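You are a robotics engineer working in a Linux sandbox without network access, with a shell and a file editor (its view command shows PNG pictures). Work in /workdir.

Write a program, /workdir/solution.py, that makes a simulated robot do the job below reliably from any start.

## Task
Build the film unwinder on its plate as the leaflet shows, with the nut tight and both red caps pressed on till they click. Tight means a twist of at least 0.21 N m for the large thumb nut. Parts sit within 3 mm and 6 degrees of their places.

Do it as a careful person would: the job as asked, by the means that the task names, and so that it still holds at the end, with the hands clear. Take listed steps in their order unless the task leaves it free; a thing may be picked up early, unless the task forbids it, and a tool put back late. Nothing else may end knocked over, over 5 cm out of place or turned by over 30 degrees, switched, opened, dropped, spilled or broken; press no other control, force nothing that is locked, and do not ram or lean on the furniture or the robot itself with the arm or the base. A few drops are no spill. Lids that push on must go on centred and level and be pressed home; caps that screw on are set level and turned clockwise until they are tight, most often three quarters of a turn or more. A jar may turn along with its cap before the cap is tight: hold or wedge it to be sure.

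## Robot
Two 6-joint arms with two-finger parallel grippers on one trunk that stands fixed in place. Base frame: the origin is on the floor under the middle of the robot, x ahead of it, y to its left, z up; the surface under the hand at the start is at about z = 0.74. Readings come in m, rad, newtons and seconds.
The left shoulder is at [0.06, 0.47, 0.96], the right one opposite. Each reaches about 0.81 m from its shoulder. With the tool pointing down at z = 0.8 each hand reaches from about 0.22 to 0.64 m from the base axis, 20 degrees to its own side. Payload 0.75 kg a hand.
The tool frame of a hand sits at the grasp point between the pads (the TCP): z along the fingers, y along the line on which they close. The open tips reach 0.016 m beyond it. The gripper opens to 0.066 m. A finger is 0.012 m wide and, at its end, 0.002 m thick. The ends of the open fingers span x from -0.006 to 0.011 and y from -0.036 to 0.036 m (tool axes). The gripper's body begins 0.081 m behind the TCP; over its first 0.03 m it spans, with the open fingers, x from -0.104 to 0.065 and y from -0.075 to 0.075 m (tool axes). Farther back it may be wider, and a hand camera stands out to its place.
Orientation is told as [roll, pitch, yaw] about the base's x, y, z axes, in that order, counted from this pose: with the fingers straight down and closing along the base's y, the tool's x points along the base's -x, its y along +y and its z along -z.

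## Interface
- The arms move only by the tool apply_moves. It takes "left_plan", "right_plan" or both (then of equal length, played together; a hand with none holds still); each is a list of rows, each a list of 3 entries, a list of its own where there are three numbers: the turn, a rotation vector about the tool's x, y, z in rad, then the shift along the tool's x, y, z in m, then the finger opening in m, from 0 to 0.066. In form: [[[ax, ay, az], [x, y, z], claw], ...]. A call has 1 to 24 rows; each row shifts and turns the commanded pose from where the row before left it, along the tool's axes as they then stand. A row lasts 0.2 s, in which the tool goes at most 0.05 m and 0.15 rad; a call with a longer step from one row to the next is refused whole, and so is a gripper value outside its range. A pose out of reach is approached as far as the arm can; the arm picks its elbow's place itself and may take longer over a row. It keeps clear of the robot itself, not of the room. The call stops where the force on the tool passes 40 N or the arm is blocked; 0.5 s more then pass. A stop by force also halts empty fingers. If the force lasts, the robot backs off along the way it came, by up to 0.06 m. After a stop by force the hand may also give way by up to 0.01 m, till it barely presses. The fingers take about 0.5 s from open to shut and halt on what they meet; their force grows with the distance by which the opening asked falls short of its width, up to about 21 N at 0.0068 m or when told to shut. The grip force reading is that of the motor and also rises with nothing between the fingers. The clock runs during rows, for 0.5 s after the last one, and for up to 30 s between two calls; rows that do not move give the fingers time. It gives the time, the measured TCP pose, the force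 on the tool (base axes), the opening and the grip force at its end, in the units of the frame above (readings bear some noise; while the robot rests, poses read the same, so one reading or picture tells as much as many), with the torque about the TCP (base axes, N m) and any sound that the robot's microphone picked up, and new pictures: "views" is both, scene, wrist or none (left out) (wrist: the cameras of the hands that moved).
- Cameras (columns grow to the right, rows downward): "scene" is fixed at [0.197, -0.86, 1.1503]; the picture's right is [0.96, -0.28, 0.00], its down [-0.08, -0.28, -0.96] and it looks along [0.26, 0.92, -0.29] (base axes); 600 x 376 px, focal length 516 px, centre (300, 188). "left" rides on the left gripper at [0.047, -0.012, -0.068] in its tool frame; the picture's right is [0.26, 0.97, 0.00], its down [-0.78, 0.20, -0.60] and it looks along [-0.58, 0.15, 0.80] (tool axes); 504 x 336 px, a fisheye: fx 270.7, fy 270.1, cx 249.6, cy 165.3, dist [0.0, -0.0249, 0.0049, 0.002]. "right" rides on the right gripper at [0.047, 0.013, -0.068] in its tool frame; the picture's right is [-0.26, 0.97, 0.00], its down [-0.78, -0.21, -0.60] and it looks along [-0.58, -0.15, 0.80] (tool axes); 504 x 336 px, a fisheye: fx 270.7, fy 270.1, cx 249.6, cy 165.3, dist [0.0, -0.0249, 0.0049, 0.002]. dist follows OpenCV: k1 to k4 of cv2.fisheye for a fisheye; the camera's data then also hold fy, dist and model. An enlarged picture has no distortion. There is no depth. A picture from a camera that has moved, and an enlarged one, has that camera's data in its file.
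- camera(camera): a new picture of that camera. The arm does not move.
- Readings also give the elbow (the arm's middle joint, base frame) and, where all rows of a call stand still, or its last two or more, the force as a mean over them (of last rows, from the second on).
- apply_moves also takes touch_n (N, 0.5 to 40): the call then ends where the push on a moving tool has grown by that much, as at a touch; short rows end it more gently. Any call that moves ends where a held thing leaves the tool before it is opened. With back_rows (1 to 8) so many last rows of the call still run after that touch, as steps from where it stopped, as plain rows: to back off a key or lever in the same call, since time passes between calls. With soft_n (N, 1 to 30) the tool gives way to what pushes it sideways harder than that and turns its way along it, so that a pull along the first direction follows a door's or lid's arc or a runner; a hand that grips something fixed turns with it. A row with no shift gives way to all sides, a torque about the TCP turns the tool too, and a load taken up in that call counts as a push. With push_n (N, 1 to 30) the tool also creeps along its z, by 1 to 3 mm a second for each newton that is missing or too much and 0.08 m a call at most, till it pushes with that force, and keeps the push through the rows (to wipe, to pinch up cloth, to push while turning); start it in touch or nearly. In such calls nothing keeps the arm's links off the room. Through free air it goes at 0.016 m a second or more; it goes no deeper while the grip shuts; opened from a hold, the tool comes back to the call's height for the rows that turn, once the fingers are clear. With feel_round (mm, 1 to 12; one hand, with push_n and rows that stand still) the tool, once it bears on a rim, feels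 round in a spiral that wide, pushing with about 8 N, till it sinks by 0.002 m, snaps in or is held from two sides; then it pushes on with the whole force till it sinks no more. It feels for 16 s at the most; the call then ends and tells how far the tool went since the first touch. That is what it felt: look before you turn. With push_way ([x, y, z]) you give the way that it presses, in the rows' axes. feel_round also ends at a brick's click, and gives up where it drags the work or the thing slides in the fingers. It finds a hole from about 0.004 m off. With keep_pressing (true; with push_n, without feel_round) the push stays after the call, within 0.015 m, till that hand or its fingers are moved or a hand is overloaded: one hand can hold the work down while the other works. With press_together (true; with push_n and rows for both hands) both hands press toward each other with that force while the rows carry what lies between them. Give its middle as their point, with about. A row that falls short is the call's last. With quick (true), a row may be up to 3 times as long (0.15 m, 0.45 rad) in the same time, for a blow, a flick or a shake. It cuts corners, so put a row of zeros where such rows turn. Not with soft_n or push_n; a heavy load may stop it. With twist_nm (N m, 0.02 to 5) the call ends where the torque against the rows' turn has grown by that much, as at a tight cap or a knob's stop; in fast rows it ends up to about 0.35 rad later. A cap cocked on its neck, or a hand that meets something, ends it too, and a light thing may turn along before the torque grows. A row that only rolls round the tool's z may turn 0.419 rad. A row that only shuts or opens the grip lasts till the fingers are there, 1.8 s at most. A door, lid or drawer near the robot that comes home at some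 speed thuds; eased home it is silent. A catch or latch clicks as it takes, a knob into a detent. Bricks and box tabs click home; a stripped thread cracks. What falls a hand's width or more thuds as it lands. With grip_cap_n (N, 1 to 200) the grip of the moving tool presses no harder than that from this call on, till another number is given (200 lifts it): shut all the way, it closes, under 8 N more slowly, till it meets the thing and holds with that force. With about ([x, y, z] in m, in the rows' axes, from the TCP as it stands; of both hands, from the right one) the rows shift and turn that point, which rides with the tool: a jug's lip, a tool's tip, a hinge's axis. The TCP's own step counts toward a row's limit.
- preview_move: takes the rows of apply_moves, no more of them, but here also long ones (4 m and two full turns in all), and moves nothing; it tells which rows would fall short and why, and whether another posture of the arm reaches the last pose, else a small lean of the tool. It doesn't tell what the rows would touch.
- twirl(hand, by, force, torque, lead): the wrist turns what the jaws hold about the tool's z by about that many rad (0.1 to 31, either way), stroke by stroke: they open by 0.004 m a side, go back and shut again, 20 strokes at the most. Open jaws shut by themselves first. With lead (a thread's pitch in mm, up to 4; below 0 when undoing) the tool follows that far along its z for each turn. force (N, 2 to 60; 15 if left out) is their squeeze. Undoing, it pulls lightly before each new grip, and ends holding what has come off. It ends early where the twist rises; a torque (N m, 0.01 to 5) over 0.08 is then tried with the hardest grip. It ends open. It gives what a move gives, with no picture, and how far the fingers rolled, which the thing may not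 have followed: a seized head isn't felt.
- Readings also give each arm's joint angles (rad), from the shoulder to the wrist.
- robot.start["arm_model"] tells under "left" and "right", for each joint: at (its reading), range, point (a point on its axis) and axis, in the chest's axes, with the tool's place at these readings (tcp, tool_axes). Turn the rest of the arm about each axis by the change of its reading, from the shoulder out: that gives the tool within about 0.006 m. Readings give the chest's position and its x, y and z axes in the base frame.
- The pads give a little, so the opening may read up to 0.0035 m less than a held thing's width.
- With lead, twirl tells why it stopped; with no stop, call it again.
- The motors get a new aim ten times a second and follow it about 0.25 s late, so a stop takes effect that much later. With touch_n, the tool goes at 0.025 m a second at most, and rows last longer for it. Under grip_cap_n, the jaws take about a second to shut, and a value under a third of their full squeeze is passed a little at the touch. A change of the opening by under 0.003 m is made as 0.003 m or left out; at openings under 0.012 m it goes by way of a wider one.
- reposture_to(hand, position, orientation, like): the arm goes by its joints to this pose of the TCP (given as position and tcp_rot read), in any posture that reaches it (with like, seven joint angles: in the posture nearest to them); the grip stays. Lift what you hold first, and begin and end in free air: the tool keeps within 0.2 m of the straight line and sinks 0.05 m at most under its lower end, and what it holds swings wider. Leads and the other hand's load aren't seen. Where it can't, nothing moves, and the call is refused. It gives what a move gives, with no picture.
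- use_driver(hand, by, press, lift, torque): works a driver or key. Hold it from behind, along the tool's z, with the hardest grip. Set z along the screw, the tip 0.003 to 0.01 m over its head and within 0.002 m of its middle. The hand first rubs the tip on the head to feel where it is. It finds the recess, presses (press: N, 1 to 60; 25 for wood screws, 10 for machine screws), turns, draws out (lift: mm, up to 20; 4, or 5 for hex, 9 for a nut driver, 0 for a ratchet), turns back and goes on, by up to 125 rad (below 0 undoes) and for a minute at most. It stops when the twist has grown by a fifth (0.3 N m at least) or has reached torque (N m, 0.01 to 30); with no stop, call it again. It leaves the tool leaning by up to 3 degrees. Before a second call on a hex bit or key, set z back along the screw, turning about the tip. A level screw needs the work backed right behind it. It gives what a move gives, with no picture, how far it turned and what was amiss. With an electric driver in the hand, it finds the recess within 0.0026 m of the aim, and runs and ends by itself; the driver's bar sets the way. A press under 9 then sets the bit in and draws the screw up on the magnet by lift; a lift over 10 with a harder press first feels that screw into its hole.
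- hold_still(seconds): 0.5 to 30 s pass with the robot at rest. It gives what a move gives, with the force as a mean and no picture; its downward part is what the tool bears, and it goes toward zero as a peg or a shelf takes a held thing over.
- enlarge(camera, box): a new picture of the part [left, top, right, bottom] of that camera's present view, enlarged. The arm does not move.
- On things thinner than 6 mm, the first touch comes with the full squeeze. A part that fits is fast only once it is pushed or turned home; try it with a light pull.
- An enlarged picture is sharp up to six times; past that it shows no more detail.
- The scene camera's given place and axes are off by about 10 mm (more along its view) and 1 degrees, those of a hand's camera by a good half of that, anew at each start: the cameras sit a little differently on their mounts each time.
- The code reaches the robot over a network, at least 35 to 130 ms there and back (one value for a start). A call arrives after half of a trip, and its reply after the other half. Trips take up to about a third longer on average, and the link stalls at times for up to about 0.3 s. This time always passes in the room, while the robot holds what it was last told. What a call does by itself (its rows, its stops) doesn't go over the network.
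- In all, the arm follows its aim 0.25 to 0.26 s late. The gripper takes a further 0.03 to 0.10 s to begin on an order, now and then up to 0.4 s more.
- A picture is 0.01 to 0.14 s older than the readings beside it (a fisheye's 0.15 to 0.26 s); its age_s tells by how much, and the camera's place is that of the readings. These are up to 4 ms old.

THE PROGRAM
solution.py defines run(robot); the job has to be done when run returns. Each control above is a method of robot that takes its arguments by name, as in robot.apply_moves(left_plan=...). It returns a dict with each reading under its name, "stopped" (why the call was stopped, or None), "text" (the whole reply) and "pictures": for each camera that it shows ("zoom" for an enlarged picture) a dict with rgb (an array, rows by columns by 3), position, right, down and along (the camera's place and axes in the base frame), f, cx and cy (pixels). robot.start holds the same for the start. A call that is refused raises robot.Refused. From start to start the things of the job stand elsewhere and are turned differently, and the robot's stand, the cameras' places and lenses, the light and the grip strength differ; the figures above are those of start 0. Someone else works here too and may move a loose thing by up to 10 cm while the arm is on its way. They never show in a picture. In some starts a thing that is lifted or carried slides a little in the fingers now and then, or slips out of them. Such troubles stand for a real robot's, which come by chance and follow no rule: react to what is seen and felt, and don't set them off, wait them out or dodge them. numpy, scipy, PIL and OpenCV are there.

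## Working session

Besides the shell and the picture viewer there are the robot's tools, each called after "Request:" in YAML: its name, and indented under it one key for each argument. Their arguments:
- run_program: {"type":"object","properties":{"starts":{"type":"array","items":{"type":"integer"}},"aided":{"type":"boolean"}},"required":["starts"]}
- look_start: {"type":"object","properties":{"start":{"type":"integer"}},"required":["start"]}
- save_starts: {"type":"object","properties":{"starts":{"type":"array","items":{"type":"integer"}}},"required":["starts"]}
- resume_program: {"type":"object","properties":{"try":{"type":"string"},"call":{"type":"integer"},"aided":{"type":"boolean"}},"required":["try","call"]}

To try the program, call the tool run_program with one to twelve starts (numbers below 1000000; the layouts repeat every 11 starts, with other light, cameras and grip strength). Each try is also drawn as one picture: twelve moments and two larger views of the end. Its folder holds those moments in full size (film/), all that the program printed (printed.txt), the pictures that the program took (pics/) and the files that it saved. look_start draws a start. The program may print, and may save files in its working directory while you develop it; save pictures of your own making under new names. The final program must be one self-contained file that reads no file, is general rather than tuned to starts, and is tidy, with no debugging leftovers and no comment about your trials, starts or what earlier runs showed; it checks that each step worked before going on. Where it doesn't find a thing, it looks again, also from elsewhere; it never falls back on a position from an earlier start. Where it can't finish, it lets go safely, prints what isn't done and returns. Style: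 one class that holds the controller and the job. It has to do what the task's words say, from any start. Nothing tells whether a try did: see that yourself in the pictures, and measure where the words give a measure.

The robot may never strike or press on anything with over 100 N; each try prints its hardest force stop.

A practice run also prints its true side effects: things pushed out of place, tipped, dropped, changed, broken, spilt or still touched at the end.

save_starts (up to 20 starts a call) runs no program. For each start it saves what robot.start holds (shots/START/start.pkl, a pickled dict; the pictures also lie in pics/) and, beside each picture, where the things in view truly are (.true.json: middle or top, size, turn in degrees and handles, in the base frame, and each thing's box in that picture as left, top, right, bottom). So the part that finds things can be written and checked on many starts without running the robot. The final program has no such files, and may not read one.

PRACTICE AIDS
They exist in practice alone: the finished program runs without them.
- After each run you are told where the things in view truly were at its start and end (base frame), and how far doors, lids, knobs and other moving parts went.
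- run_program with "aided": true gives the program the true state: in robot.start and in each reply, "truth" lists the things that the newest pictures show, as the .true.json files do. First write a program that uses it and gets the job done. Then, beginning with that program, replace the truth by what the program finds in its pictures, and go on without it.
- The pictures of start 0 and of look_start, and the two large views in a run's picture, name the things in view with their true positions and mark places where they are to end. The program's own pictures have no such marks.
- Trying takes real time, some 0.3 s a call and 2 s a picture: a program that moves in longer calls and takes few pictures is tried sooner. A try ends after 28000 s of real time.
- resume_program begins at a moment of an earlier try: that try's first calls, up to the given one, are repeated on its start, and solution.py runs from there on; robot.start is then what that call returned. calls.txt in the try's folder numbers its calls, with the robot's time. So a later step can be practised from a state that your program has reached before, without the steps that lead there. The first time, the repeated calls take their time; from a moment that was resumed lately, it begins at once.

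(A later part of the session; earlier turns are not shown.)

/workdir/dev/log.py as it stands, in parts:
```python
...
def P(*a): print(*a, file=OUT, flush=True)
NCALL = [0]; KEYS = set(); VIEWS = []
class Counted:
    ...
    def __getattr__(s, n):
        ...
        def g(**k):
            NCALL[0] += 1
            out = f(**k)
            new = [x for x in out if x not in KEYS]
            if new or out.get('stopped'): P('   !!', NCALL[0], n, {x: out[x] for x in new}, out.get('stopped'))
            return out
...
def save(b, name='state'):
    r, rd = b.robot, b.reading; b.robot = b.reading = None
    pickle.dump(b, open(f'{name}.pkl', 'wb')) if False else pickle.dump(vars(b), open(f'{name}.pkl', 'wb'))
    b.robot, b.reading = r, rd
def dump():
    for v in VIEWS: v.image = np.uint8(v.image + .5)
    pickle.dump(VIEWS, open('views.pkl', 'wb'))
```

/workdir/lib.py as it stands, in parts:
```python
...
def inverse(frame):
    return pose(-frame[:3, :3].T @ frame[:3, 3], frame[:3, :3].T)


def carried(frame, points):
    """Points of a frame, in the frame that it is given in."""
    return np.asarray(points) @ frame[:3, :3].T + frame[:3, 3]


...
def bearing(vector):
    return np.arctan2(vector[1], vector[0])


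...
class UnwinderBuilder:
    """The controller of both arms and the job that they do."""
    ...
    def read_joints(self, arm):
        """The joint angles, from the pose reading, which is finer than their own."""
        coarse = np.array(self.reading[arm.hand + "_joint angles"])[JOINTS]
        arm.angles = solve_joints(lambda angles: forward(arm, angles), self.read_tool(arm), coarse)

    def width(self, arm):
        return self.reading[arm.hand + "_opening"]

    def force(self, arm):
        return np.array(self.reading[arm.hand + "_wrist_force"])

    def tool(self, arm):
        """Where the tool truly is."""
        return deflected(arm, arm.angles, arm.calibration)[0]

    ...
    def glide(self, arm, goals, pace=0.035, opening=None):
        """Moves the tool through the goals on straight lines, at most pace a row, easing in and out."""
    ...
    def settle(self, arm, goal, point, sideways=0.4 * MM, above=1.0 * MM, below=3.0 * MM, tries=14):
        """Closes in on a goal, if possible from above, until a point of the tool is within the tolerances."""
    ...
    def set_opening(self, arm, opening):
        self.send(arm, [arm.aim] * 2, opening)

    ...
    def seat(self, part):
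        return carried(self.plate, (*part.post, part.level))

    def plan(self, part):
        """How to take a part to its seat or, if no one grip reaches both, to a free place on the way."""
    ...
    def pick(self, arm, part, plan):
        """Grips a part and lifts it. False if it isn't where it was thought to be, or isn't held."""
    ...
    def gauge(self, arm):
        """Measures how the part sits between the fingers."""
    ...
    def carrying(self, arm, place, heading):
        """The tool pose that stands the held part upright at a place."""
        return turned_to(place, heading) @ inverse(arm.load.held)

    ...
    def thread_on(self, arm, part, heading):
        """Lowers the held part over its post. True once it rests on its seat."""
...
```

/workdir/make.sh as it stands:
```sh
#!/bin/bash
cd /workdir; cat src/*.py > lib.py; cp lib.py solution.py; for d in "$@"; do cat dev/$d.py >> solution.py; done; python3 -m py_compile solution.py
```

Request:
run_program:
  starts: [0,3]

```text
start 0: the program ran to its end; ended at 70 s after 55 calls; force stops 0; side effects: none; picture: runs/012_start0/film.png
truly, at the start (base frame, m): brake washer middle [0.625, -0.157, 0.744], turned 161.0 degrees; roll hub middle [0.28, -0.224, 0.756], turned -105.0 degrees; guard film roll middle [0.322, 0.089, 0.755], turned -88.0 degrees; clamp disc middle [0.248, -0.064, 0.747], turned -46.0 degrees; black guide roller middle [0.474, -0.236, 0.762], turned -136.0 degrees; white guide roller middle [0.625, -0.223, 0.762], turned -103.0 degrees; large thumb nut middle [0.367, -0.096, 0.747], turned 87.0 degrees; red end cap middle [0.524, -0.284, 0.747], turned -118.0 degrees; red end cap middle [0.606, -0.048, 0.747], turned -147.0 degrees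; yellow lead middle [0.326, 0.179, 0.743]; yellow plug middle [0.451, 0.157, 0.746], turned 90.0 degrees; yellow plug middle [0.451, 0.201, 0.746], turned 90.0 degrees; blue lead middle [0.326, 0.267, 0.743]; red tape gun middle [0.409, -0.421, 0.769], turned 10.0 degrees; blue plug middle [0.451, 0.245, 0.746], turned 90.0 degrees; blue plug middle [0.451, 0.289, 0.746], turned 90.0 degrees
truly, at the end (base frame, m): brake washer middle [0.578, -0.129, 0.744], turned 162.0 degrees; roll hub middle [0.28, -0.224, 0.756], turned -105.0 degrees; guard film roll middle [0.322, 0.089, 0.755], turned -88.0 degrees; clamp disc middle [0.248, -0.064, 0.747], turned -46.0 degrees; black guide roller middle [0.474, -0.236, 0.762], turned -136.0 degrees; white guide roller middle [0.625, -0.223, 0.762], turned -103.0 degrees; large thumb nut middle [0.367, -0.096, 0.747], turned 87.0 degrees; red end cap middle [0.524, -0.284, 0.747], turned -118.0 degrees; red end cap middle [0.606, -0.048, 0.747], turned -147.0 degrees; unwinder leaflet middle [0.786, -0.14, 0.873], turned -91.0 degrees; red lead middle [0.326, 0.355, 0.743]; blue lead middle [0.326, 0.267, 0.743]; yellow lead middle [0.326, 0.179, 0.743]; red plug middle [0.451, 0.377, 0.746], turned 90.0 degrees; red plug middle [0.451, 0.333, 0.746], turned 90.0 degrees; red tape gun middle [0.409, -0.421, 0.769], turned 10.0 degrees
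truly, parts that move: brown carton left bottom flap turns from 90 (shut) to 0 (open) degrees: 0 at the start, 0 to 0 on the way, 0 at the end

start 3: the program ran to its end; ended at 260 s after 262 calls; force stops 0; side effects: none; picture: runs/012_start3/film.png
truly, at the start (base frame, m): brake washer middle [0.608, -0.057, 0.744], turned 115.0 degrees; roll hub middle [0.324, -0.199, 0.756], turned -88.0 degrees; guard film roll middle [0.321, 0.086, 0.755], turned -180.0 degrees; clamp disc middle [0.291, -0.048, 0.747], turned 150.0 degrees; black guide roller middle [0.466, -0.212, 0.762], turned -1.0 degrees; white guide roller middle [0.606, -0.289, 0.762], turned 0.0 degrees; large thumb nut middle [0.592, -0.167, 0.747], turned -163.0 degrees; red end cap middle [0.55, 0.15, 0.747], turned 108.0 degrees; red end cap middle [0.507, 0.143, 0.747], turned 77.0 degrees; yellow lead middle [0.326, 0.229, 0.743]; yellow plug middle [0.451, 0.207, 0.746], turned 90.0 degrees; yellow plug middle [0.451, 0.251, 0.746], turned 90.0 degrees; red tape gun middle [0.409, -0.371, 0.769], turned 10.0 degrees; blue lead middle [0.326, 0.317, 0.743]; blue plug middle [0.451, 0.295, 0.746], turned 90.0 degrees; blue plug middle [0.451, 0.339, 0.746], turned 90.0 degrees
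truly, at the end (base frame, m): roll hub middle [0.48, -0.019, 0.772], turned -154.0 degrees; guard film roll middle [0.48, -0.019, 0.774], turned 161.0 degrees; clamp disc middle [0.48, -0.02, 0.796], turned 132.0 degrees; black guide roller middle [0.466, -0.212, 0.762], turned -1.0 degrees; white guide roller middle [0.606, -0.289, 0.762], turned 0.0 degrees; large thumb nut middle [0.592, -0.167, 0.747], turned -163.0 degrees; red end cap middle [0.55, 0.15, 0.747], turned 108.0 degrees; red end cap middle [0.507, 0.143, 0.747], turned 77.0 degrees; yellow plug middle [0.451, 0.207, 0.746], turned 90.0 degrees; blue lead middle [0.326, 0.317, 0.743]; red lead middle [0.326, 0.405, 0.743]; unwinder leaflet middle [0.76, -0.117, 0.873], turned -92.0 degrees; yellow plug middle [0.451, 0.251, 0.746], turned 90.0 degrees; yellow lead middle [0.326, 0.229, 0.743]; blue plug middle [0.451, 0.339, 0.746], turned 90.0 degrees; red plug middle [0.451, 0.383, 0.746], turned 90.0 degrees
truly, parts that move: brown carton left bottom flap turns from 90 (shut) to 0 (open) degrees: 0 at the start, 0 to 0 on the way, 0 at the end; brown carton left wall turns from 90 (shut) to 0 (open) degrees: 2 at the start, 2 to 2 on the way, 2 at the end
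```

View /workdir/v/a.png

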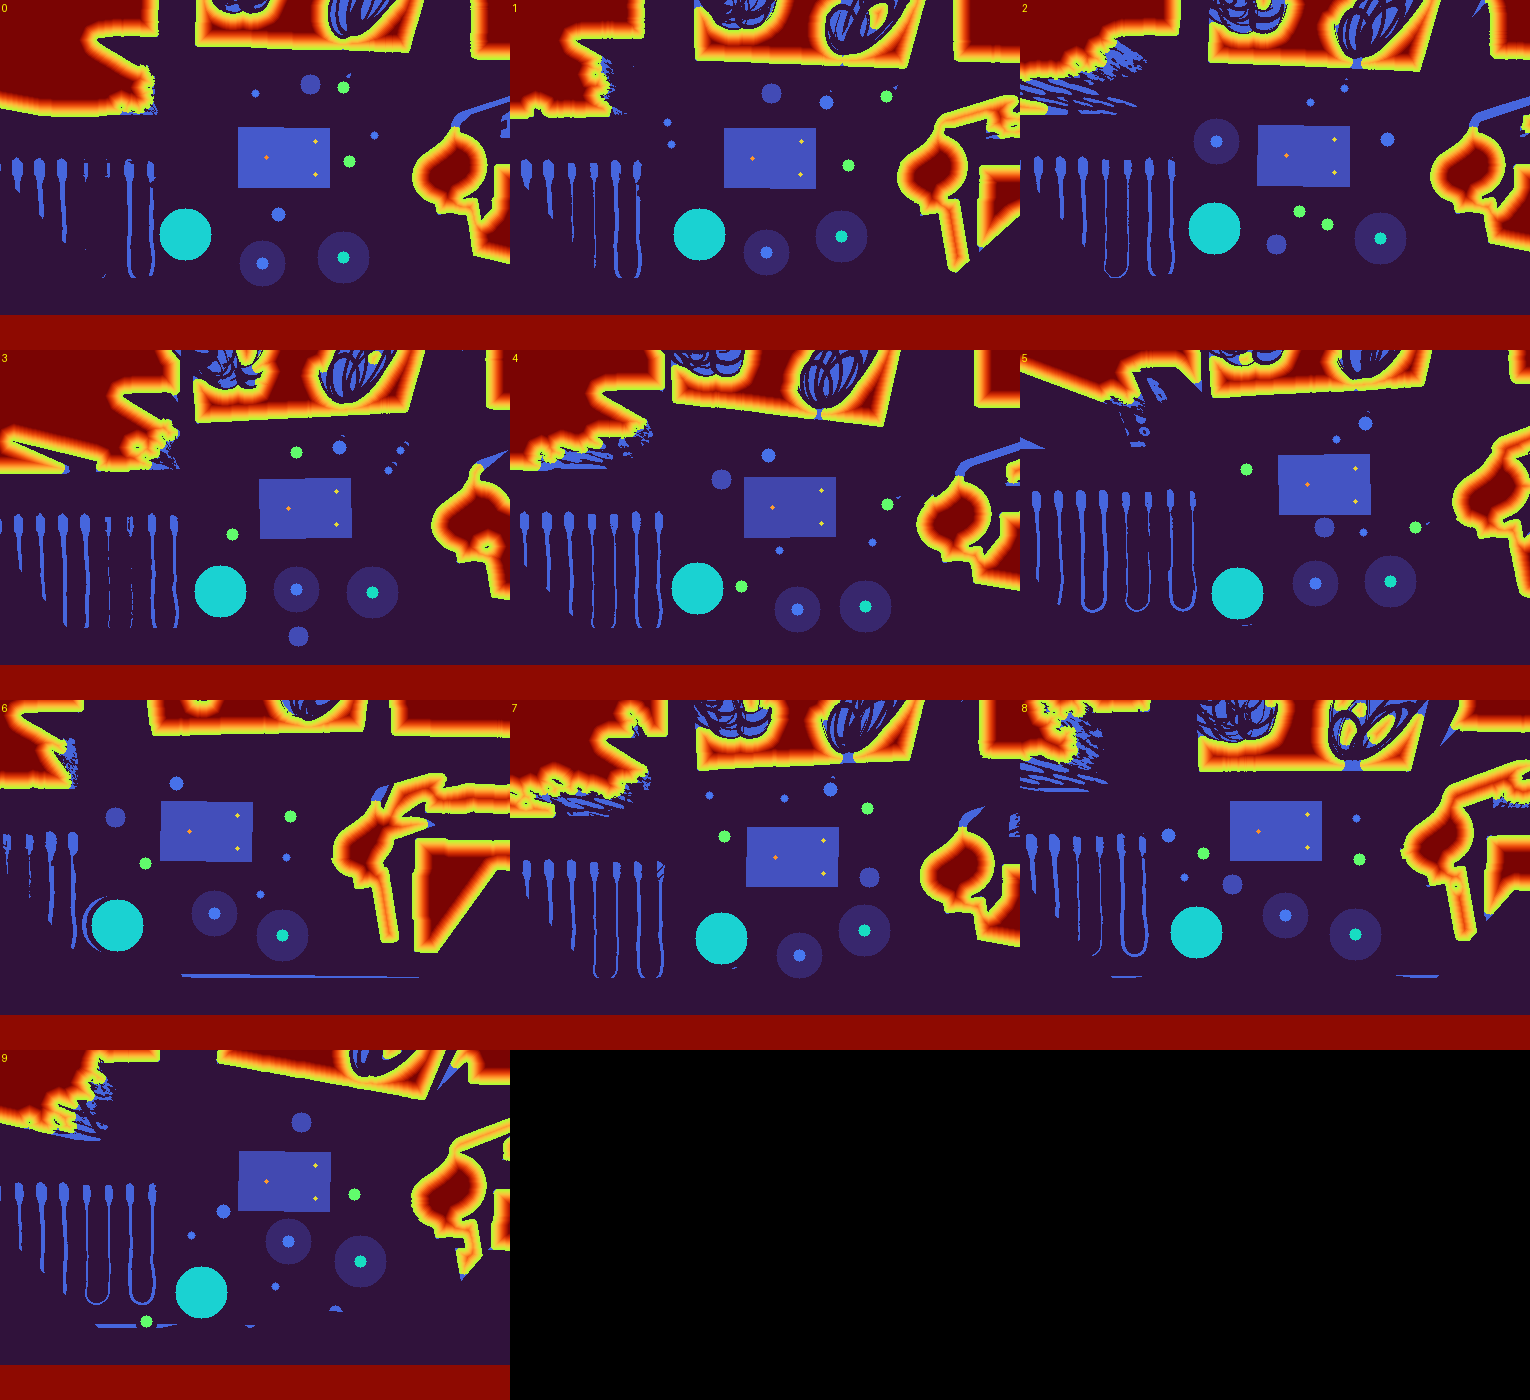

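```bash
cd /workdir && cat runs/012_start3/log.txt | cut -c1-210 | head -150
```

```text
   !! 1 apply_moves {"left joints allow a turn about the tool's z of": [3.84, -2.094]} None
   !! 2 hold_still {'left_mean force': [0.44, -0.22, -5.72], 'right_mean force': [0.36, 0.62, 0.24]} None
   !! 3 enlarge {'0.97 times; it has an f, cx and cy of its own': ''} None
   !! 4 apply_moves {"left joints allow a turn about the tool's z of": [3.665, -2.269]} None
   !! 5 hold_still {'left_mean force': [-10.38, 9.46, -5.62], 'right_mean force': [0.37, 0.19, 0.27]} None
   !! 6 enlarge {'0.97 times; it has an f, cx and cy of its own': ''} None
   !! 7 apply_moves {"right joints allow a turn about the tool's z of": [2.269, -3.665]} None
   !! 8 hold_still {'left_mean force': [-8.33, 8.24, -4.23], 'right_mean force': [7.22, 7.63, 2.93]} None
   !! 9 enlarge {'0.97 times; it has an f, cx and cy of its own': ''} None
   !! 10 apply_moves {"right joints allow a turn about the tool's z of": [2.443, -3.491]} None
   !! 11 hold_still {'left_mean force': [-6.87, 6.68, -3.24], 'right_mean force': [-9.88, -6.61, -4.94]} None
   !! 12 enlarge {'0.97 times; it has an f, cx and cy of its own': ''} None
    plate left share 0.97 n 117 moved [ 3.8 -2.  -5.8 39.2  2.1  5.7]
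   !! 13 apply_moves {"left joints allow a turn about the tool's z of": [3.142, -2.967]} None
   !! 14 apply_moves {"right joints allow a turn about the tool's z of": [2.967, -2.967]} None
   !! 15 hold_still {'left_mean force': [6.53, -4.6, 0.86], 'right_mean force': [-13.91, -13.78, -4.33]} None
   !! 16 enlarge {'1.10 times; it has an f, cx and cy of its own': ''} None
    plate right share 1.00 n 111 moved [-13.3   2.7  10.4  17.3  13.6  82.3]
    plate right share 0.86 n 209 moved [ 0.1 -0.   0.1  1.2  8.3  1.2]
   !! 17 apply_moves {"right joints allow a turn about the tool's z of": [2.967, -2.967]} None
   !! 18 hold_still {'left_mean force': [5.76, -4.27, 1.02], 'right_mean force': [-14.46, -12.73, -4.28]} None
   !! 19 enlarge {'1.10 times; it has an f, cx and cy of its own': ''} None
    plate right share 0.88 n 218 moved [ 1.6  0.2 -0.   3.7 -4.1 -1. ]
   !! 20 apply_moves {"right joints allow a turn about the tool's z of": [3.84, -2.269]} None
   !! 21 hold_still {'left_mean force': [4.85, -3.72, 0.34], 'right_mean force': [12.01, 8.77, -1.03]} None
   !! 22 enlarge {'1.10 times; it has an f, cx and cy of its own': ''} None
    plate right share 0.82 n 193 moved [-1.4 -0.5  0.2 -2.9 -1.4 -0.4]
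   !! 23 apply_moves {"right joints allow a turn about the tool's z of": [3.142, -2.967]} None
   !! 24 hold_still {'left_mean force': [4.33, -2.83, -0.09], 'right_mean force': [7.89, 7.47, -2.37]} None
   !! 25 enlarge {'1.10 times; it has an f, cx and cy of its own': ''} None
    plate right share 0.86 n 201 moved [-0.9  1.  -0.  -3.9 -1.6 -0.9]
   !! 26 apply_moves {"right joints allow a turn about the tool's z of": [2.443, -3.491]} None
   !! 27 hold_still {'left_mean force': [3.8, -3.0, 0.17], 'right_mean force': [-9.73, -11.0, -2.12]} None
   !! 28 enlarge {'1.10 times; it has an f, cx and cy of its own': ''} None
    plate right share 0.83 n 204 moved [ 0.1 -0.5 -0.6  5.1 -1.6  1.4]
   !! 29 apply_moves {"right joints allow a turn about the tool's z of": [3.142, -2.793]} None
   !! 30 hold_still {'left_mean force': [3.06, -2.39, -0.22], 'right_mean force': [-4.48, -3.62, 2.22]} None
   !! 31 enlarge {'1.10 times; it has an f, cx and cy of its own': ''} None
    plate right share 0.83 n 190 moved [-0.   0.1  0.   3.  -0.3  1. ]
   !! 32 apply_moves {"right joints allow a turn about the tool's z of": [3.142, -2.793]} None
   !! 33 apply_moves {"right joints allow a turn about the tool's z of": [2.967, -2.967]} None
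   !! 34 apply_moves {"left joints allow a turn about the tool's z of": [2.967, -2.967]} None
   !! 35 hold_still {'left_mean force': [-9.28, 11.83, -2.16], 'right_mean force': [5.2, 3.84, -0.15]} None
   !! 36 enlarge {'1.10 times; it has an f, cx and cy of its own': ''} None
    plate left share 0.82 n 183 moved [ 4.8 14.8 -4.8 37.6 -6.   2. ]
   !! 37 apply_moves {"left joints allow a turn about the tool's z of": [3.665, -2.443]} None
   !! 38 hold_still {'left_mean force': [-10.85, 16.55, -1.31], 'right_mean force': [4.58, 3.05, -0.32]} None
   !! 39 enlarge {'1.10 times; it has an f, cx and cy of its own': ''} None
    plate left share 0.86 n 214 moved [ 0.4  0.5 -0.6 -0.5 -1.5  2.1]
   !! 40 apply_moves {"left joints allow a turn about the tool's z of": [2.967, -3.142]} None
   !! 41 hold_still {'left_mean force': [9.53, -11.53, -2.28], 'right_mean force': [4.32, 3.02, -0.24]} None
   !! 42 enlarge {'1.10 times; it has an f, cx and cy of its own': ''} None
    plate left share 0.85 n 197 moved [-0.2  1.4  0.5 -0.1  4.9  5.7]
   !! 43 apply_moves {"left joints allow a turn about the tool's z of": [2.443, -3.491]} None
   !! 44 hold_still {'left_mean force': [4.69, -5.78, -1.14], 'right_mean force': [3.65, 2.23, -0.81]} None
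   !! 45 enlarge {'1.10 times; it has an f, cx and cy of its own': ''} None
    plate left share 0.89 n 224 moved [-0.4 -1.5  0.3  3.1  0.8 -1.3]
   !! 46 apply_moves {"left joints allow a turn about the tool's z of": [2.967, -2.967]} None
   !! 47 hold_still {'left_mean force': [2.58, -2.57, 3.71], 'right_mean force': [3.56, 2.37, -0.81]} None
   !! 48 enlarge {'1.10 times; it has an f, cx and cy of its own': ''} None
    plate left share 0.85 n 196 moved [ 0.   0.3  0.2  3.1 -1.   1.8]
[48-48 t=54] take_stock  [('brake washer', [612.0, -66.0, 740.0]), ('roll hub', [324.0, -206.0, 740.0]), ('film roll', [324.0, 80.0, 740.0]), ('clamp disc', [292.0, -56.0, 740.0]), ('thumb nut', [594.0, -176.0,
[0-48 t=54] survey  
[48-48 t=54] plan  ('brake washer', {'hand': 'right', 'lean': np.float64(0.6), 'side': 0, 'cost': np.float64(2.26), 'taking': np.float64(0.6), 'leaving': np.float64(-0.0), 'stop': None})
   !! 49 apply_moves {"left joints allow a turn about the tool's z of": [2.967, -2.967]} None
   !! 50 apply_moves {"left joints allow a turn about the tool's z of": [3.142, -2.967]} None
   !! 51 apply_moves {"right joints allow a turn about the tool's z of": [2.967, -2.967]} None
   !! 52 apply_moves {"right joints allow a turn about the tool's z of": [2.967, -2.967]} None
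   !! 53 apply_moves {"right joints allow a turn about the tool's z of": [2.967, -2.967]} None
      c 53 ask [-0.9 -3.  -7.9] got [ -2.9  -3.8 -11.4] at [131.2  -1.1  24.2] F [4.5 3.4 1.9] lead [ -3.6  -5.2  23.2   3.6 -19.6  -2.8] w 55.0
[52-53 t=71] settle True [ 1.7  0.  -0.5  4.3 -5.6 -2.3]
   !! 54 hold_still {'left_mean force': [5.24, -3.85, 0.34], 'right_mean force': [4.43, 3.35, 1.71]} None
   !! 55 enlarge {'1.83 times; it has an f, cx and cy of its own': ''} None
    fit brake washer share 0.98 n 118 moved [-1.5 -1.5  1.9 -1.4 -0.5 -0. ] tilt [-0.5  1.4]
    fit brake washer share 0.98 n 118 moved [-1.5  0.5  1.9 -1.4 -0.4 -0. ] tilt [-0.4  1.4]
    fit brake washer share 0.98 n 118 moved [-1.5 -1.5  1.9 -1.4 -0.5 -0. ] tilt [-0.5  1.4]
[53-55 t=72] measure True 
   !! 56 apply_moves {"right joints allow a turn about the tool's z of": [2.967, -2.967]} None
      c 56 ask [ 0.8 -0.6 -1.6] got [ 0.1 -0.1 -0.2] at [130.4  -1.9  21. ] F [-2.6 -1.5  2.2] lead [ -4.2  -3.9  16.5  -3.4 -17.9  -3.5] w 55.0
   !! 57 apply_moves {"right joints allow a turn about the tool's z of": [2.967, -2.967]} None
      c 57 ask [ 0.8 -0.5 -1.5] got [ 1.7 -0.4  0.3] at [132.2  -2.3  21.3] F [-1.5 -1.   3.1] lead [ -3.3  -3.4  21.2  -4.8 -21.3  -1.1] w 55.0
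   !! 58 apply_moves {"right joints allow a turn about the tool's z of": [2.967, -2.967]} None
      c 58 ask [-0.6 -0.2 -1.7] got [-0.3 -0.4 -1.9] at [131.8  -2.7  19.4] F [5.  3.2 1.5] lead [ -2.7  -3.1  19.   -1.2 -17.3  -0.5] w 55.0
[55-58 t=75] settle True [-0.5  0.2 -1.8 -1.5  1.1 -2.7]
   !! 59 apply_moves {"right joints allow a turn about the tool's z of": [2.967, -2.967]} None
      c 59 ask [-0.3  0.1 -6. ] got [ 0.9  0.6 -2.4] at [132.7  -2.1  17. ] F [-12.7  -8.7   4.3] lead [ -2.4   0.5  12.8  -0.1 -20.6  -2.4] w 55.0
   !! 60 apply_moves {"right joints allow a turn about the tool's z of": [2.967, -2.967]} None
      c 60 ask [-0.8 -0.2 -6. ] got [ 0.1 -0.3 -4.8] at [132.8  -2.4  12.3] F [-5.7 -5.1  2.7] lead [  3.1   2.9   9.8  -5.6 -14.3   3.9] w 55.0
   !! 61 apply_moves {"right joints allow a turn about the tool's z of": [2.967, -2.967]} None
      c 61 ask [-0.8 -0.1 -6. ] got [ 0.2  1.2 -3.6] at [133.   -1.2   8.7] F [-0.4 -1.4  3.9] lead [ 2.6  5.3  9.5 -5.7 -7.3  3.6] w 55.0
   !! 62 apply_moves {"right joints allow a turn about the tool's z of": [2.967, -2.967]} None
      c 62 ask [-1.  -0.8 -6. ] got [-1.8 -1.3 -7.6] at [131.2  -2.5   1.1] F [-7.9 -5.1  3.4] lead [  1.5   3.5   9.4   0.6 -10.2  -2.8] w 55.0
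   !! 63 apply_moves {"right joints allow a turn about the tool's z of": [2.967, -2.967]} None
      c 63 ask [ 0.1 -0.  -2.2] got [-0.8 -0.5 -3.1] at [130.4  -3.   -2.1] F [-7.5 -6.1  4.1] lead [  1.6   3.9   6.9  -1.5 -11.8  -0.7] w 55.0
   !! 64 apply_moves {"right joints allow a turn about the tool's z of": [2.967, -2.967]} None
      c 64 ask [ 0.5  0.3 -1.3] got [ 0.4  0.1 -1.5] at [130.8  -2.9  -3.6] F [-12.   -9.3   3.6] lead [  1.9   3.2   8.5  -2.9 -15.    2.7] w 55.0
[58-64 t=79] lower True [ 0.5  0.4  0.2  3.5 -2.3 -1.2]
[64-64 t=79] settle True [ 0.5  0.4  0.2  3.5 -2.3 -1.2]
   !! 65 apply_moves {'left_mean force': [3.55, -2.69, -0.41], 'right_mean force': [-10.49, -7.82, 3.26], "right joints allow a turn about the tool's z of": [2.967, -2.967]} None
   !! 66 apply_moves {"right joints allow a turn about the tool's z of": [2.967, -2.967]} None
[48-66 t=82] pick True width 38.2
   !! 67 apply_moves {"right joints allow a turn about the tool's z of": [1.745, -4.189]} None
   !! 68 apply_moves {"right joints allow a turn about the tool's z of": [1.745, -4.189]} None
      c 68 ask [ 0.8 -0.2 -5.6] got [1.9 0.1 3.7] at [ 0.9 35.4 87.1] F [ -7.3 -12.5   0.3] lead [ 1.1  3.9 -1.3 -0.7 -6.4  2.8] w 38.2
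   !! 69 apply_moves {"right joints allow a turn about the tool's z of": [1.745, -4.189]} None
      c 69 ask [-0.7 -0.3 -8.5] got [-0.5  1.6 -5.3] at [ 0.4 36.9 81.8] F [-6.3 -9.5  1.2] lead [-0.9  7.8 -0.1  3.1 -9.7 -1.4] w 38.2
   !! 70 apply_moves {"right joints allow a turn about the tool's z of": [1.745, -4.189]} None
      c 70 ask [-0.3 -1.6 -4.2] got [-0.5 -0.6 -4.6] at [-0.2 36.3 77.2] F [-2.  -1.1  1.6] lead [-6.1  6.8 10.4  6.9 -7.  -9. ] w 38.2
[67-70 t=87] settle True [ 0.2 -1.3 -2.2 -4.3  2.4  0.3]
   !! 71 hold_still {'left_mean force': [2.33, -1.92, -0.29], 'right_mean force': [-2.6, -3.51, 1.82]} None
   !! 72 enlarge {'0.74 times; it has an f, cx and cy of its own': ''} None
    plate right share 0.75 n 175 moved [ 0.3 -0.5  0.6  0.3  2.2 -3.5]
   !! 73 hold_still {'left_mean force': [2.05, -2.12, -0.12], 'right_mean force': [-3.01, -3.49, 2.13]} None
   !! 74 enlarge {'2.25 times; it has an f, cx and cy of its own': ''} None
    fit brake washer share 0.97 n 101 moved [ 0.1  0.   0.5 -0.   1.2 -0. ] tilt [ 2.2 -3.9]
[72-74 t=90] gauge True 
   !! 75 apply_moves {"right joints allow a turn about the tool's z of": [1.745, -4.189]} None
      c 75 ask [ 0.4 -0.7 -4. ] got [ 0.6 -1.1 -2.2] at [ 0.1 34.8 73.7] F [1.3 1.7 3.5] lead [-3.2  8.1 10.5 -5.3 -8.7  6.1] w 38.2
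   !! 76 apply_moves {"right joints allow a turn about the tool's z of": [1.745, -4.189]} None
      c 76 ask [-0.1  0.1 -2.2] got [-0.3 -1.1 -3.6] at [-0.2 33.7 70.2] F [-0.8 -2.7  3. ] lead [  2.3   6.4  10.5  -8.2 -12.1   5.8] w 38.2
   !! 77 apply_moves {"right joints allow a turn about the tool's z of": [1.745, -4.189]} None
   !! 78 apply_moves {"right joints allow a turn about the tool's z of": [1.745, -4.189]} None
   !! 79 apply_moves {"right joints allow a turn about the tool's z of": [1.745, -4.189]} None
[74-79 t=94] settle True [ 0.3 -0.7  3.8 -3.9 -3.8 -3. ]
   !! 80 apply_moves {"right joints allow a turn about the tool's z of": [1.745, -4.189]} None
      c 80 ask [ 0.1 -0.3 -2.5] got [ 0.7 -1.1 -1.1] at [ 0.4 34.7 65.2] F [-5.3 -8.7  1.8] lead [ 3.4  2.4  8.8 -4.8 -6.9  6.7] w 38.2
   !! 81 apply_moves {"right joints allow a turn about the tool's z of": [1.745, -4.189]} None
      c 81 ask [-0.2  0.1 -2.5] got [ 0.3 -0.2 -1.1] at [ 0.7 34.4 64. ] F [-3.3 -5.   2. ] lead [  3.3   3.   12.2  -4.  -12.9   8.8] w 38.2
   !! 82 apply_moves {"right joints allow a turn about the tool's z of": [1.745, -4.189]} None
      c 82 ask [-0.3  0.3 -2.5] got [ 0.4  0.7 -0.4] at [ 1.  35.1 63.7] F [1.2 2.4 2.7] lead [  3.1   5.4  13.4  -1.2 -13.5   7.2] w 38.2
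   !! 83 apply_moves {"right joints allow a turn about the tool's z of": [1.745, -4.189]} None
      c 83 ask [-0.5 -0.1 -2.5] got [ 0.1  0.1 -2.5] at [ 1.1 35.2 61.1] F [2.3 2.3 3.2] lead [ 3.9  5.7 12.   0.7 -9.3  6.2] w 38.2
   !! 84 apply_moves {"right joints allow a turn about the tool's z of": [1.745, -4.189]} None
      c 84 ask [-0.5 -0.1 -2.5] got [-1.   0.4 -3.3] at [ 0.1 35.6 57.9] F [1.4 2.5 3.4] lead [ 2.2  4.4 10.6  5.1 -7.  -1.1] w 38.2
   !! 85 apply_moves {"right joints allow a turn about the tool's z of": [1.745, -4.189]} None
      c 85 ask [-0.1 -0.3 -2.5] got [-0.3  0.1 -1.3] at [-0.2 35.8 56.6] F [1.9 2.  2.9] lead [ 1.6  7.   9.4  5.  -6.6 -3.9] w 38.2
   !! 86 apply_moves {"right joints allow a turn about the tool's z of": [1.745, -4.189]} None
      c 86 ask [ 0.1 -0.3 -2.5] got [-0.7 -0.5 -3.8] at [-0.8 35.3 52.7] F [0.6 3.3 3.1] lead [-3.3  7.6  3.5  6.8 -1.  -4.8] w 38.2
   !! 87 apply_moves {"right joints allow a turn about the tool's z of": [1.745, -4.189]} None
      c 87 ask [ 0.4 -0.1 -2.5] got [ 0.3  0.2 -2.9] at [-0.5 35.5 49.8] F [ -9.1 -12.    2.1] lead [-2.4  5.2 -1.1 -1.5 -4.   6.7] w 38.2
   !! 88 apply_moves {"right joints allow a turn about the tool's z of": [1.745, -4.189]} None
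      c 88 ask [ 0.2 -0.2 -2.4] got [ 0.6 -0.3 -1.7] at [ 0.1 35.2 48.1] F [-0.4  0.7  3. ] lead [-3.   6.3  7.6  4.3 -3.7 -5.6] w 38.2
   !! 89 apply_moves {"right joints allow a turn about the tool's z of": [1.745, -4.189]} None
      c 89 ask [-0. -0. -2.] got [-0.  -0.7 -2.2] at [ 0.  34.5 45.9] F [-2.4 -2.4  2.8] lead [-2.6  6.2  7.3  3.8 -5.7 -5. ] w 38.2
   !! 90 apply_moves {"right joints allow a turn about the tool's z of": [1.745, -4.189]} None
      c 90 ask [-0.   0.2 -0.9] got [-0.1  0.1 -1. ] at [-0.1 34.7 44.9] F [-4.  -7.3  3.5] lead [-2.6  5.9  8.1  2.4 -6.8  0.8] w 38.2
[79-90 t=103] lower True [ 0.1  0.3  0.1  1.3 -1.2 -0.1]
   !! 91 apply_moves {"right joints allow a turn about the tool's z of": [1.745, -4.189]} None
      c 91 ask [ 0.  0. -5.] got [-0.  -0.  -4.7] at [-0.1 34.6 40.2] F [-2.7 -2.   2.7] lead [ -2.7   4.2  13.5  -1.3 -13.2   4.5] w 38.2
   !! 92 apply_moves {"right joints allow a turn about the tool's z of": [1.745, -4.189]} None
```

```bash
cd /workdir && grep -v '!!' runs/012_start3/log.txt | grep -v '^      c' | tail -62 | cut -c1-200; grep '!!' runs/012_start3/log.txt | grep -v "joints allow\|mean force\|times; it"; ls runs/012_start3/*.pkl
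python3 - <<'E'
p='/workdir/dev/log.py'; s=open(p).read()
s=s.replace("new = [x for x in out if x not in KEYS]","new = [x for x in out if x not in KEYS and not any(w in x for w in ('joints allow', 'mean force', 'times; it'))]")
s+='''
def restore(robot, path):
    b = UnwinderBuilder(Counted(robot)); r, rd = b.robot, b.reading
    vars(b).update(pickle.load(open(path, 'rb'))); b.robot, b.reading = r, rd
    for a in b.arms.values(): b.read_joints(a)
    return b
'''
open(p,'w').write(s)
E
cat > dev/j2.py <<'E'
def run(robot):
    b = restore(robot, '/workdir/runs/012_start3/after262.pkl')
    try:
        part = b.parts[4]; plan = b.plan(part); arm = b.arms[plan.hand]
        if not b.pick(arm, part, plan): return
        hi, lo = plan.headings[-1] + .2, plan.headings[0] - .2
        b.thread_on(arm, part, hi)
        save(b, f'after{NCALL[0]}')
        def rec(tag):
            f = b.tool(arm) @ part.held
            P('   ', tag, NCALL[0], carried(inverse(b.plate), f[:3, 3]) * 1e3, 'h %.2f' % bearing(f[:3, 0]), 'F', b.force(arm), 'M', np.array(b.reading[arm.hand + '_moment']) * 100, 'lead', (arm.aim - arm.angles) * 1e3, 'w %.1f' % (b.width(arm) * 1e3))
        for k in range(8):
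            z = (b.tool(arm) @ part.held)[2, 3]; place = np.r_[b.seat(part)[:2], z]
            for h in np.linspace(hi, lo, 7)[1:]:
                place[2] = (b.tool(arm) @ part.held)[2, 3] - .0002
                b.glide(arm, [b.carrying(arm, place, h)]); rec('turn')
                if abs(b.reading[arm.hand + '_moment'][2]) > .35: break
            b.set_opening(arm, .042); rec('open')
            b.glide(arm, [b.carrying(arm, place, h) for h in np.linspace(lo, hi, 6)[1:]]); b.settle(arm, b.carrying(arm, place, hi), part.held[:3, 3], .0015, .002, .002, 5); rec('back')
            b.gauge(arm); rec('seen')
            b.set_opening(arm, .02); rec('shut')
    except Exception: P(traceback.format_exc())
    finally: dump()
E
./make.sh log j2
```

```text
[110-112 t=125] measure True 
[112-114 t=127] settle True [-0.1 -0.2 -1.8  3.1 -1.7  0.4]
[114-120 t=132] lower True [-0.1 -0.1  0.1 -0.2  0.2  0.7]
[120-120 t=132] settle True [-0.1 -0.1  0.1 -0.2  0.2  0.7]
[106-122 t=135] pick True width 24.4
[123-125 t=140] settle True [-0.1 -0.5 -2.7  3.7 -2.  -0.4]
    plate right share 0.85 n 141 moved [ 0.7  0.1  0.3  3.3 -0.5  2.2]
    fit roll hub share 0.99 n 109 moved [ 0.2  0.2 -2.3  3.4 -3.3 -0. ] tilt [-0.4  0.7]
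[127-129 t=142] gauge True 
[129-130 t=143] settle True [-0.5 -0.8 -0.3 -2.3  3.4 -0.6]
[130-142 t=153] lower True [ 0.1  0.2  0.6  1.6 -3.6  5.2]
[142-154 t=163] lower False [-0.2 -0.8 -3.5 -0.7 -0.5 -1.7]
[122-154 t=163] thread_on True 
[154-156 t=166] release  
    fit roll hub share 0.77 n 96 moved [ 0.4 -0.7  0.7  1.3  1.   0. ] tilt [ 1.4 -2. ]
[156-158 t=167] measure True 
on plate [ 0.5 35.1  8.1]
[158-158 t=167] plan  ('film roll', {'hand': 'right', 'lean': np.float64(0.23), 'side': -1, 'cost': np.float64(0.47), 'taking': np.float64(0.9), 'leaving': np.float64(0.6), 'stop': None})
[161-162 t=172] settle True [ 1.1  1.4 -1.2  4.2 -1.1  2.1]
    fit film roll share 0.79 n 126 moved [0.5 1.3 1.6 4.4 5.9 0. ] tilt [ 5.9 -4.4]
    fit film roll share 0.79 n 126 moved [ 6.5 -4.7  1.6  4.5  5.9  0. ] tilt [ 5.9 -4.5]
    fit film roll share 0.05 n 7 moved [-5.1 -0.9  0.9 -2.  -0.6  0. ] tilt [-0.6  2. ]
[162-164 t=173] measure True 
[164-166 t=175] settle True [ 0.5  0.  -1.6 -1.5 -4.5  0.2]
[166-172 t=180] lower True [-0.6 -1.2  0.4 -1.   3.8  1.7]
[172-175 t=182] settle True [-0.4  0.1  1.9  3.2 -6.4  0.6]
[158-177 t=185] pick True width 13.1
[178-180 t=188] settle True [ 0.7  0.1 -1.2 -1.  -4.4  3.1]
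    plate right share 0.83 n 116 moved [-0.2 -0.5  0.1  4.3  1.8  1.3]
    fit film roll share 0.77 n 98 moved [ 2.4  1.   0.6 -0.1 -7.4  0. ] tilt [-2.8  4.1]
[182-184 t=191] gauge True 
[184-186 t=192] settle True [ 0.5 -0.1 -0.5  1.7 -5.8 -0.3]
[186-198 t=202] lower True [ 1.  -0.   1.8 -0.6 -7.1  6.7]
[198-210 t=212] lower False [-1.  -1.4 -2.5 -3.3  0.5 -2.2]
[177-210 t=212] thread_on True 
[210-212 t=215] release  
    fit film roll share 0.71 n 109 moved [-0.5 -0.5  0.9 -1.   1.6  0. ] tilt [ 1.  -2.3]
[212-214 t=216] measure True 
on plate [ 0.5 35.9 10.4]
[214-214 t=216] plan  ('clamp disc', {'hand': 'right', 'lean': np.float64(0.23), 'side': 0, 'cost': np.float64(0.63), 'taking': np.float64(1.05), 'leaving': np.float64(0.75), 'stop': None})
[217-218 t=221] settle True [-0.3  0.4 -3.2  2.9  1.5 -0.2]
    fit clamp disc share 0.89 n 109 moved [ 0.7  4.4  1.2  3.7 -0.5 -0. ] tilt [-0.5 -3.7]
    fit clamp disc share 0.89 n 109 moved [ 0.7 -1.6  1.2  3.7 -0.5 -0. ] tilt [-0.5 -3.7]
    fit clamp disc share 0.89 n 109 moved [-1.3  0.4  1.2  3.7 -0.5 -0. ] tilt [-0.5 -3.7]
    fit clamp disc share 0.89 n 109 moved [-1.3 -1.6  1.2  3.7 -0.4 -0. ] tilt [-0.4 -3.7]
[218-220 t=222] measure True 
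[220-222 t=224] settle True [ 0.4  0.5 -1.7 -1.1  2.9 -2.9]
[222-228 t=229] lower True [ 0.4  0.4  0.   1.9  0.2 -2.7]
[228-228 t=229] settle True [ 0.4  0.4  0.   1.9  0.2 -2.7]
[214-230 t=232] pick True width 24.8
[231-233 t=236] settle True [-0.3  1.  -1.1  7.7 -7.1 -0.4]
    plate right share 0.85 n 147 moved [ 0.1  0.5  0.2  1.9 -0.5  1.4]
    fit clamp disc share 0.93 n 100 moved [ 0.5  0.5  0.   1.7 -5.7  0. ] tilt [ 4.4 10.2]
[235-237 t=238] gauge True 
[237-242 t=242] settle True [-0.5 -0.6  1.7  1.1  1.5 -2.9]
[242-254 t=252] lower True [-0.4 -0.5  0.5  2.1 -2.7  2.2]
[254-258 t=256] lower False [-0.7 -0.8 -3.  -2.4  2.4 -1.7]
[230-258 t=256] thread_on True 
[258-260 t=258] release  
    fit clamp disc share 0.67 n 81 moved [ 0.4 -0.6  0.6 -0.1  2.1  0. ] tilt [-0.3 -2.3]
[260-262 t=260] measure True 
on plate [ 1.1 35.2 40.6]
runs/012_start3/after106.pkl
runs/012_start3/after158.pkl
runs/012_start3/after214.pkl
runs/012_start3/after262.pkl
runs/012_start3/survey.pkl
runs/012_start3/views.pkl
```

Request:
resume_program:
  try: "012_start3"
  call: 262

```text
start 3: the program crashed; ended at 260 s after 0 calls; force stops 0; side effects: none; picture: runs/013_start3/film.png
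truly, at the start (base frame, m): brake washer middle [0.608, -0.057, 0.744], turned 115.0 degrees; roll hub middle [0.324, -0.199, 0.756], turned -88.0 degrees; guard film roll middle [0.321, 0.086, 0.755], turned -180.0 degrees; clamp disc middle [0.291, -0.048, 0.747], turned 150.0 degrees; black guide roller middle [0.466, -0.212, 0.762], turned -1.0 degrees; white guide roller middle [0.606, -0.289, 0.762], turned 0.0 degrees; large thumb nut middle [0.592, -0.167, 0.747], turned -163.0 degrees; red end cap middle [0.55, 0.15, 0.747], turned 108.0 degrees; red end cap middle [0.507, 0.143, 0.747], turned 77.0 degrees; yellow lead middle [0.326, 0.229, 0.743]; yellow plug middle [0.451, 0.207, 0.746], turned 90.0 degrees; yellow plug middle [0.451, 0.251, 0.746], turned 90.0 degrees; red tape gun middle [0.409, -0.371, 0.769], turned 10.0 degrees; blue lead middle [0.326, 0.317, 0.743]; blue plug middle [0.451, 0.295, 0.746], turned 90.0 degrees; blue plug middle [0.451, 0.339, 0.746], turned 90.0 degrees
truly, at the end (base frame, m): roll hub middle [0.48, -0.019, 0.772], turned -154.0 degrees; guard film roll middle [0.48, -0.019, 0.774], turned 161.0 degrees; clamp disc middle [0.48, -0.02, 0.796], turned 132.0 degrees; black guide roller middle [0.466, -0.212, 0.762], turned -1.0 degrees; white guide roller middle [0.606, -0.289, 0.762], turned 0.0 degrees; large thumb nut middle [0.592, -0.167, 0.747], turned -163.0 degrees; red end cap middle [0.55, 0.15, 0.747], turned 108.0 degrees; red end cap middle [0.507, 0.143, 0.747], turned 77.0 degrees; yellow plug middle [0.451, 0.207, 0.746], turned 90.0 degrees; blue lead middle [0.326, 0.317, 0.743]; red lead middle [0.326, 0.405, 0.743]; unwinder leaflet middle [0.76, -0.117, 0.873], turned -92.0 degrees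; yellow plug middle [0.451, 0.251, 0.746], turned 90.0 degrees; yellow lead middle [0.326, 0.229, 0.743]; blue plug middle [0.451, 0.339, 0.746], turned 90.0 degrees; red plug middle [0.451, 0.383, 0.746], turned 90.0 degrees
truly, parts that move: brown carton left bottom flap turns from 90 (shut) to 0 (open) degrees: 0 at the start, 0 to 0 on the way, 0 at the end; brown carton left wall turns from 90 (shut) to 0 (open) degrees: 2 at the start, 2 to 2 on the way, 2 at the end
Traceback (most recent call last):
  File "solution.py", line 1251, in run
    b = restore(robot, '/workdir/runs/012_start3/after262.pkl')
  File "solution.py", line 1246, in restore
    b = UnwinderBuilder(Counted(robot)); r, rd = b.robot, b.reading
  File "solution.py", line 637, in __init__
    self.arms = {hand: self.make_arm(hand) for hand in HANDS}
                       ~~~~~~~~~~~~~^^^^^^
  File "solution.py", line 656, in make_arm
    arm.mount = inverse(self.read_tool(arm)) @ self.read_camera(start["pictures"][hand])
                                                                ~~~~~~~~~~~~~~~~~^^^^^^
KeyError: 'left'
```

```bash
cd /workdir && python3 - <<'E'
p='/workdir/dev/log.py'; s=open(p).read()
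s=s.replace("b = UnwinderBuilder(Counted(robot)); r, rd = b.robot, b.reading","b = UnwinderBuilder.__new__(UnwinderBuilder); r, rd = Counted(robot), (robot.start if 'left_position' in robot.start else robot.hold_still(seconds=.5)); KEYS.update(rd)")
open(p,'w').write(s)
E
./make.sh log j2; wc -l solution.py src/*
```

```text
  1272 solution.py
    94 src/a_head.py
    99 src/b_geom.py
   234 src/c_edges.py
    97 src/d_maps.py
   101 src/e_plan.py
   275 src/f_ctrl.py
   288 src/g_job.py
  2460 total
```

Request:
resume_program:
  try: "012_start3"
  call: 262

```text
start 3: the program ran to its end; ended at 518 s after 185 calls; force stops 23, the hardest at 55 N; side effects: uw roll is still touched; picture: runs/014_start3/film.png
truly, at the start (base frame, m): brake washer middle [0.608, -0.057, 0.744], turned 115.0 degrees; roll hub middle [0.324, -0.199, 0.756], turned -88.0 degrees; guard film roll middle [0.321, 0.086, 0.755], turned -180.0 degrees; clamp disc middle [0.291, -0.048, 0.747], turned 150.0 degrees; black guide roller middle [0.466, -0.212, 0.762], turned -1.0 degrees; white guide roller middle [0.606, -0.289, 0.762], turned 0.0 degrees; large thumb nut middle [0.592, -0.167, 0.747], turned -163.0 degrees; red end cap middle [0.55, 0.15, 0.747], turned 108.0 degrees; red end cap middle [0.507, 0.143, 0.747], turned 77.0 degrees; yellow lead middle [0.326, 0.229, 0.743]; yellow plug middle [0.451, 0.207, 0.746], turned 90.0 degrees; yellow plug middle [0.451, 0.251, 0.746], turned 90.0 degrees; red tape gun middle [0.409, -0.371, 0.769], turned 10.0 degrees; blue lead middle [0.326, 0.317, 0.743]; blue plug middle [0.451, 0.295, 0.746], turned 90.0 degrees; blue plug middle [0.451, 0.339, 0.746], turned 90.0 degrees
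truly, at the end (base frame, m): roll hub middle [0.479, -0.02, 0.772], turned 105.0 degrees; guard film roll middle [0.478, -0.02, 0.774], turned 46.0 degrees; clamp disc middle [0.483, 0.046, 0.781], turned -13.0 degrees; large thumb nut middle [0.378, 0.029, 0.747], turned 82.0 degrees; red end cap middle [0.55, 0.15, 0.747], turned 108.0 degrees; red end cap middle [0.507, 0.143, 0.747], turned 77.0 degrees; yellow plug middle [0.451, 0.207, 0.746], turned 90.0 degrees; blue lead middle [0.326, 0.317, 0.743]; red lead middle [0.326, 0.405, 0.743]; yellow plug middle [0.451, 0.251, 0.746], turned 90.0 degrees; yellow lead middle [0.326, 0.229, 0.743]; red tape gun middle [0.409, -0.371, 0.769], turned 10.0 degrees; unwinder leaflet middle [0.76, -0.117, 0.873], turned -92.0 degrees; blue plug middle [0.451, 0.339, 0.746], turned 90.0 degrees; red plug middle [0.451, 0.383, 0.746], turned 90.0 degrees; blue plug middle [0.451, 0.295, 0.746], turned 90.0 degrees
```

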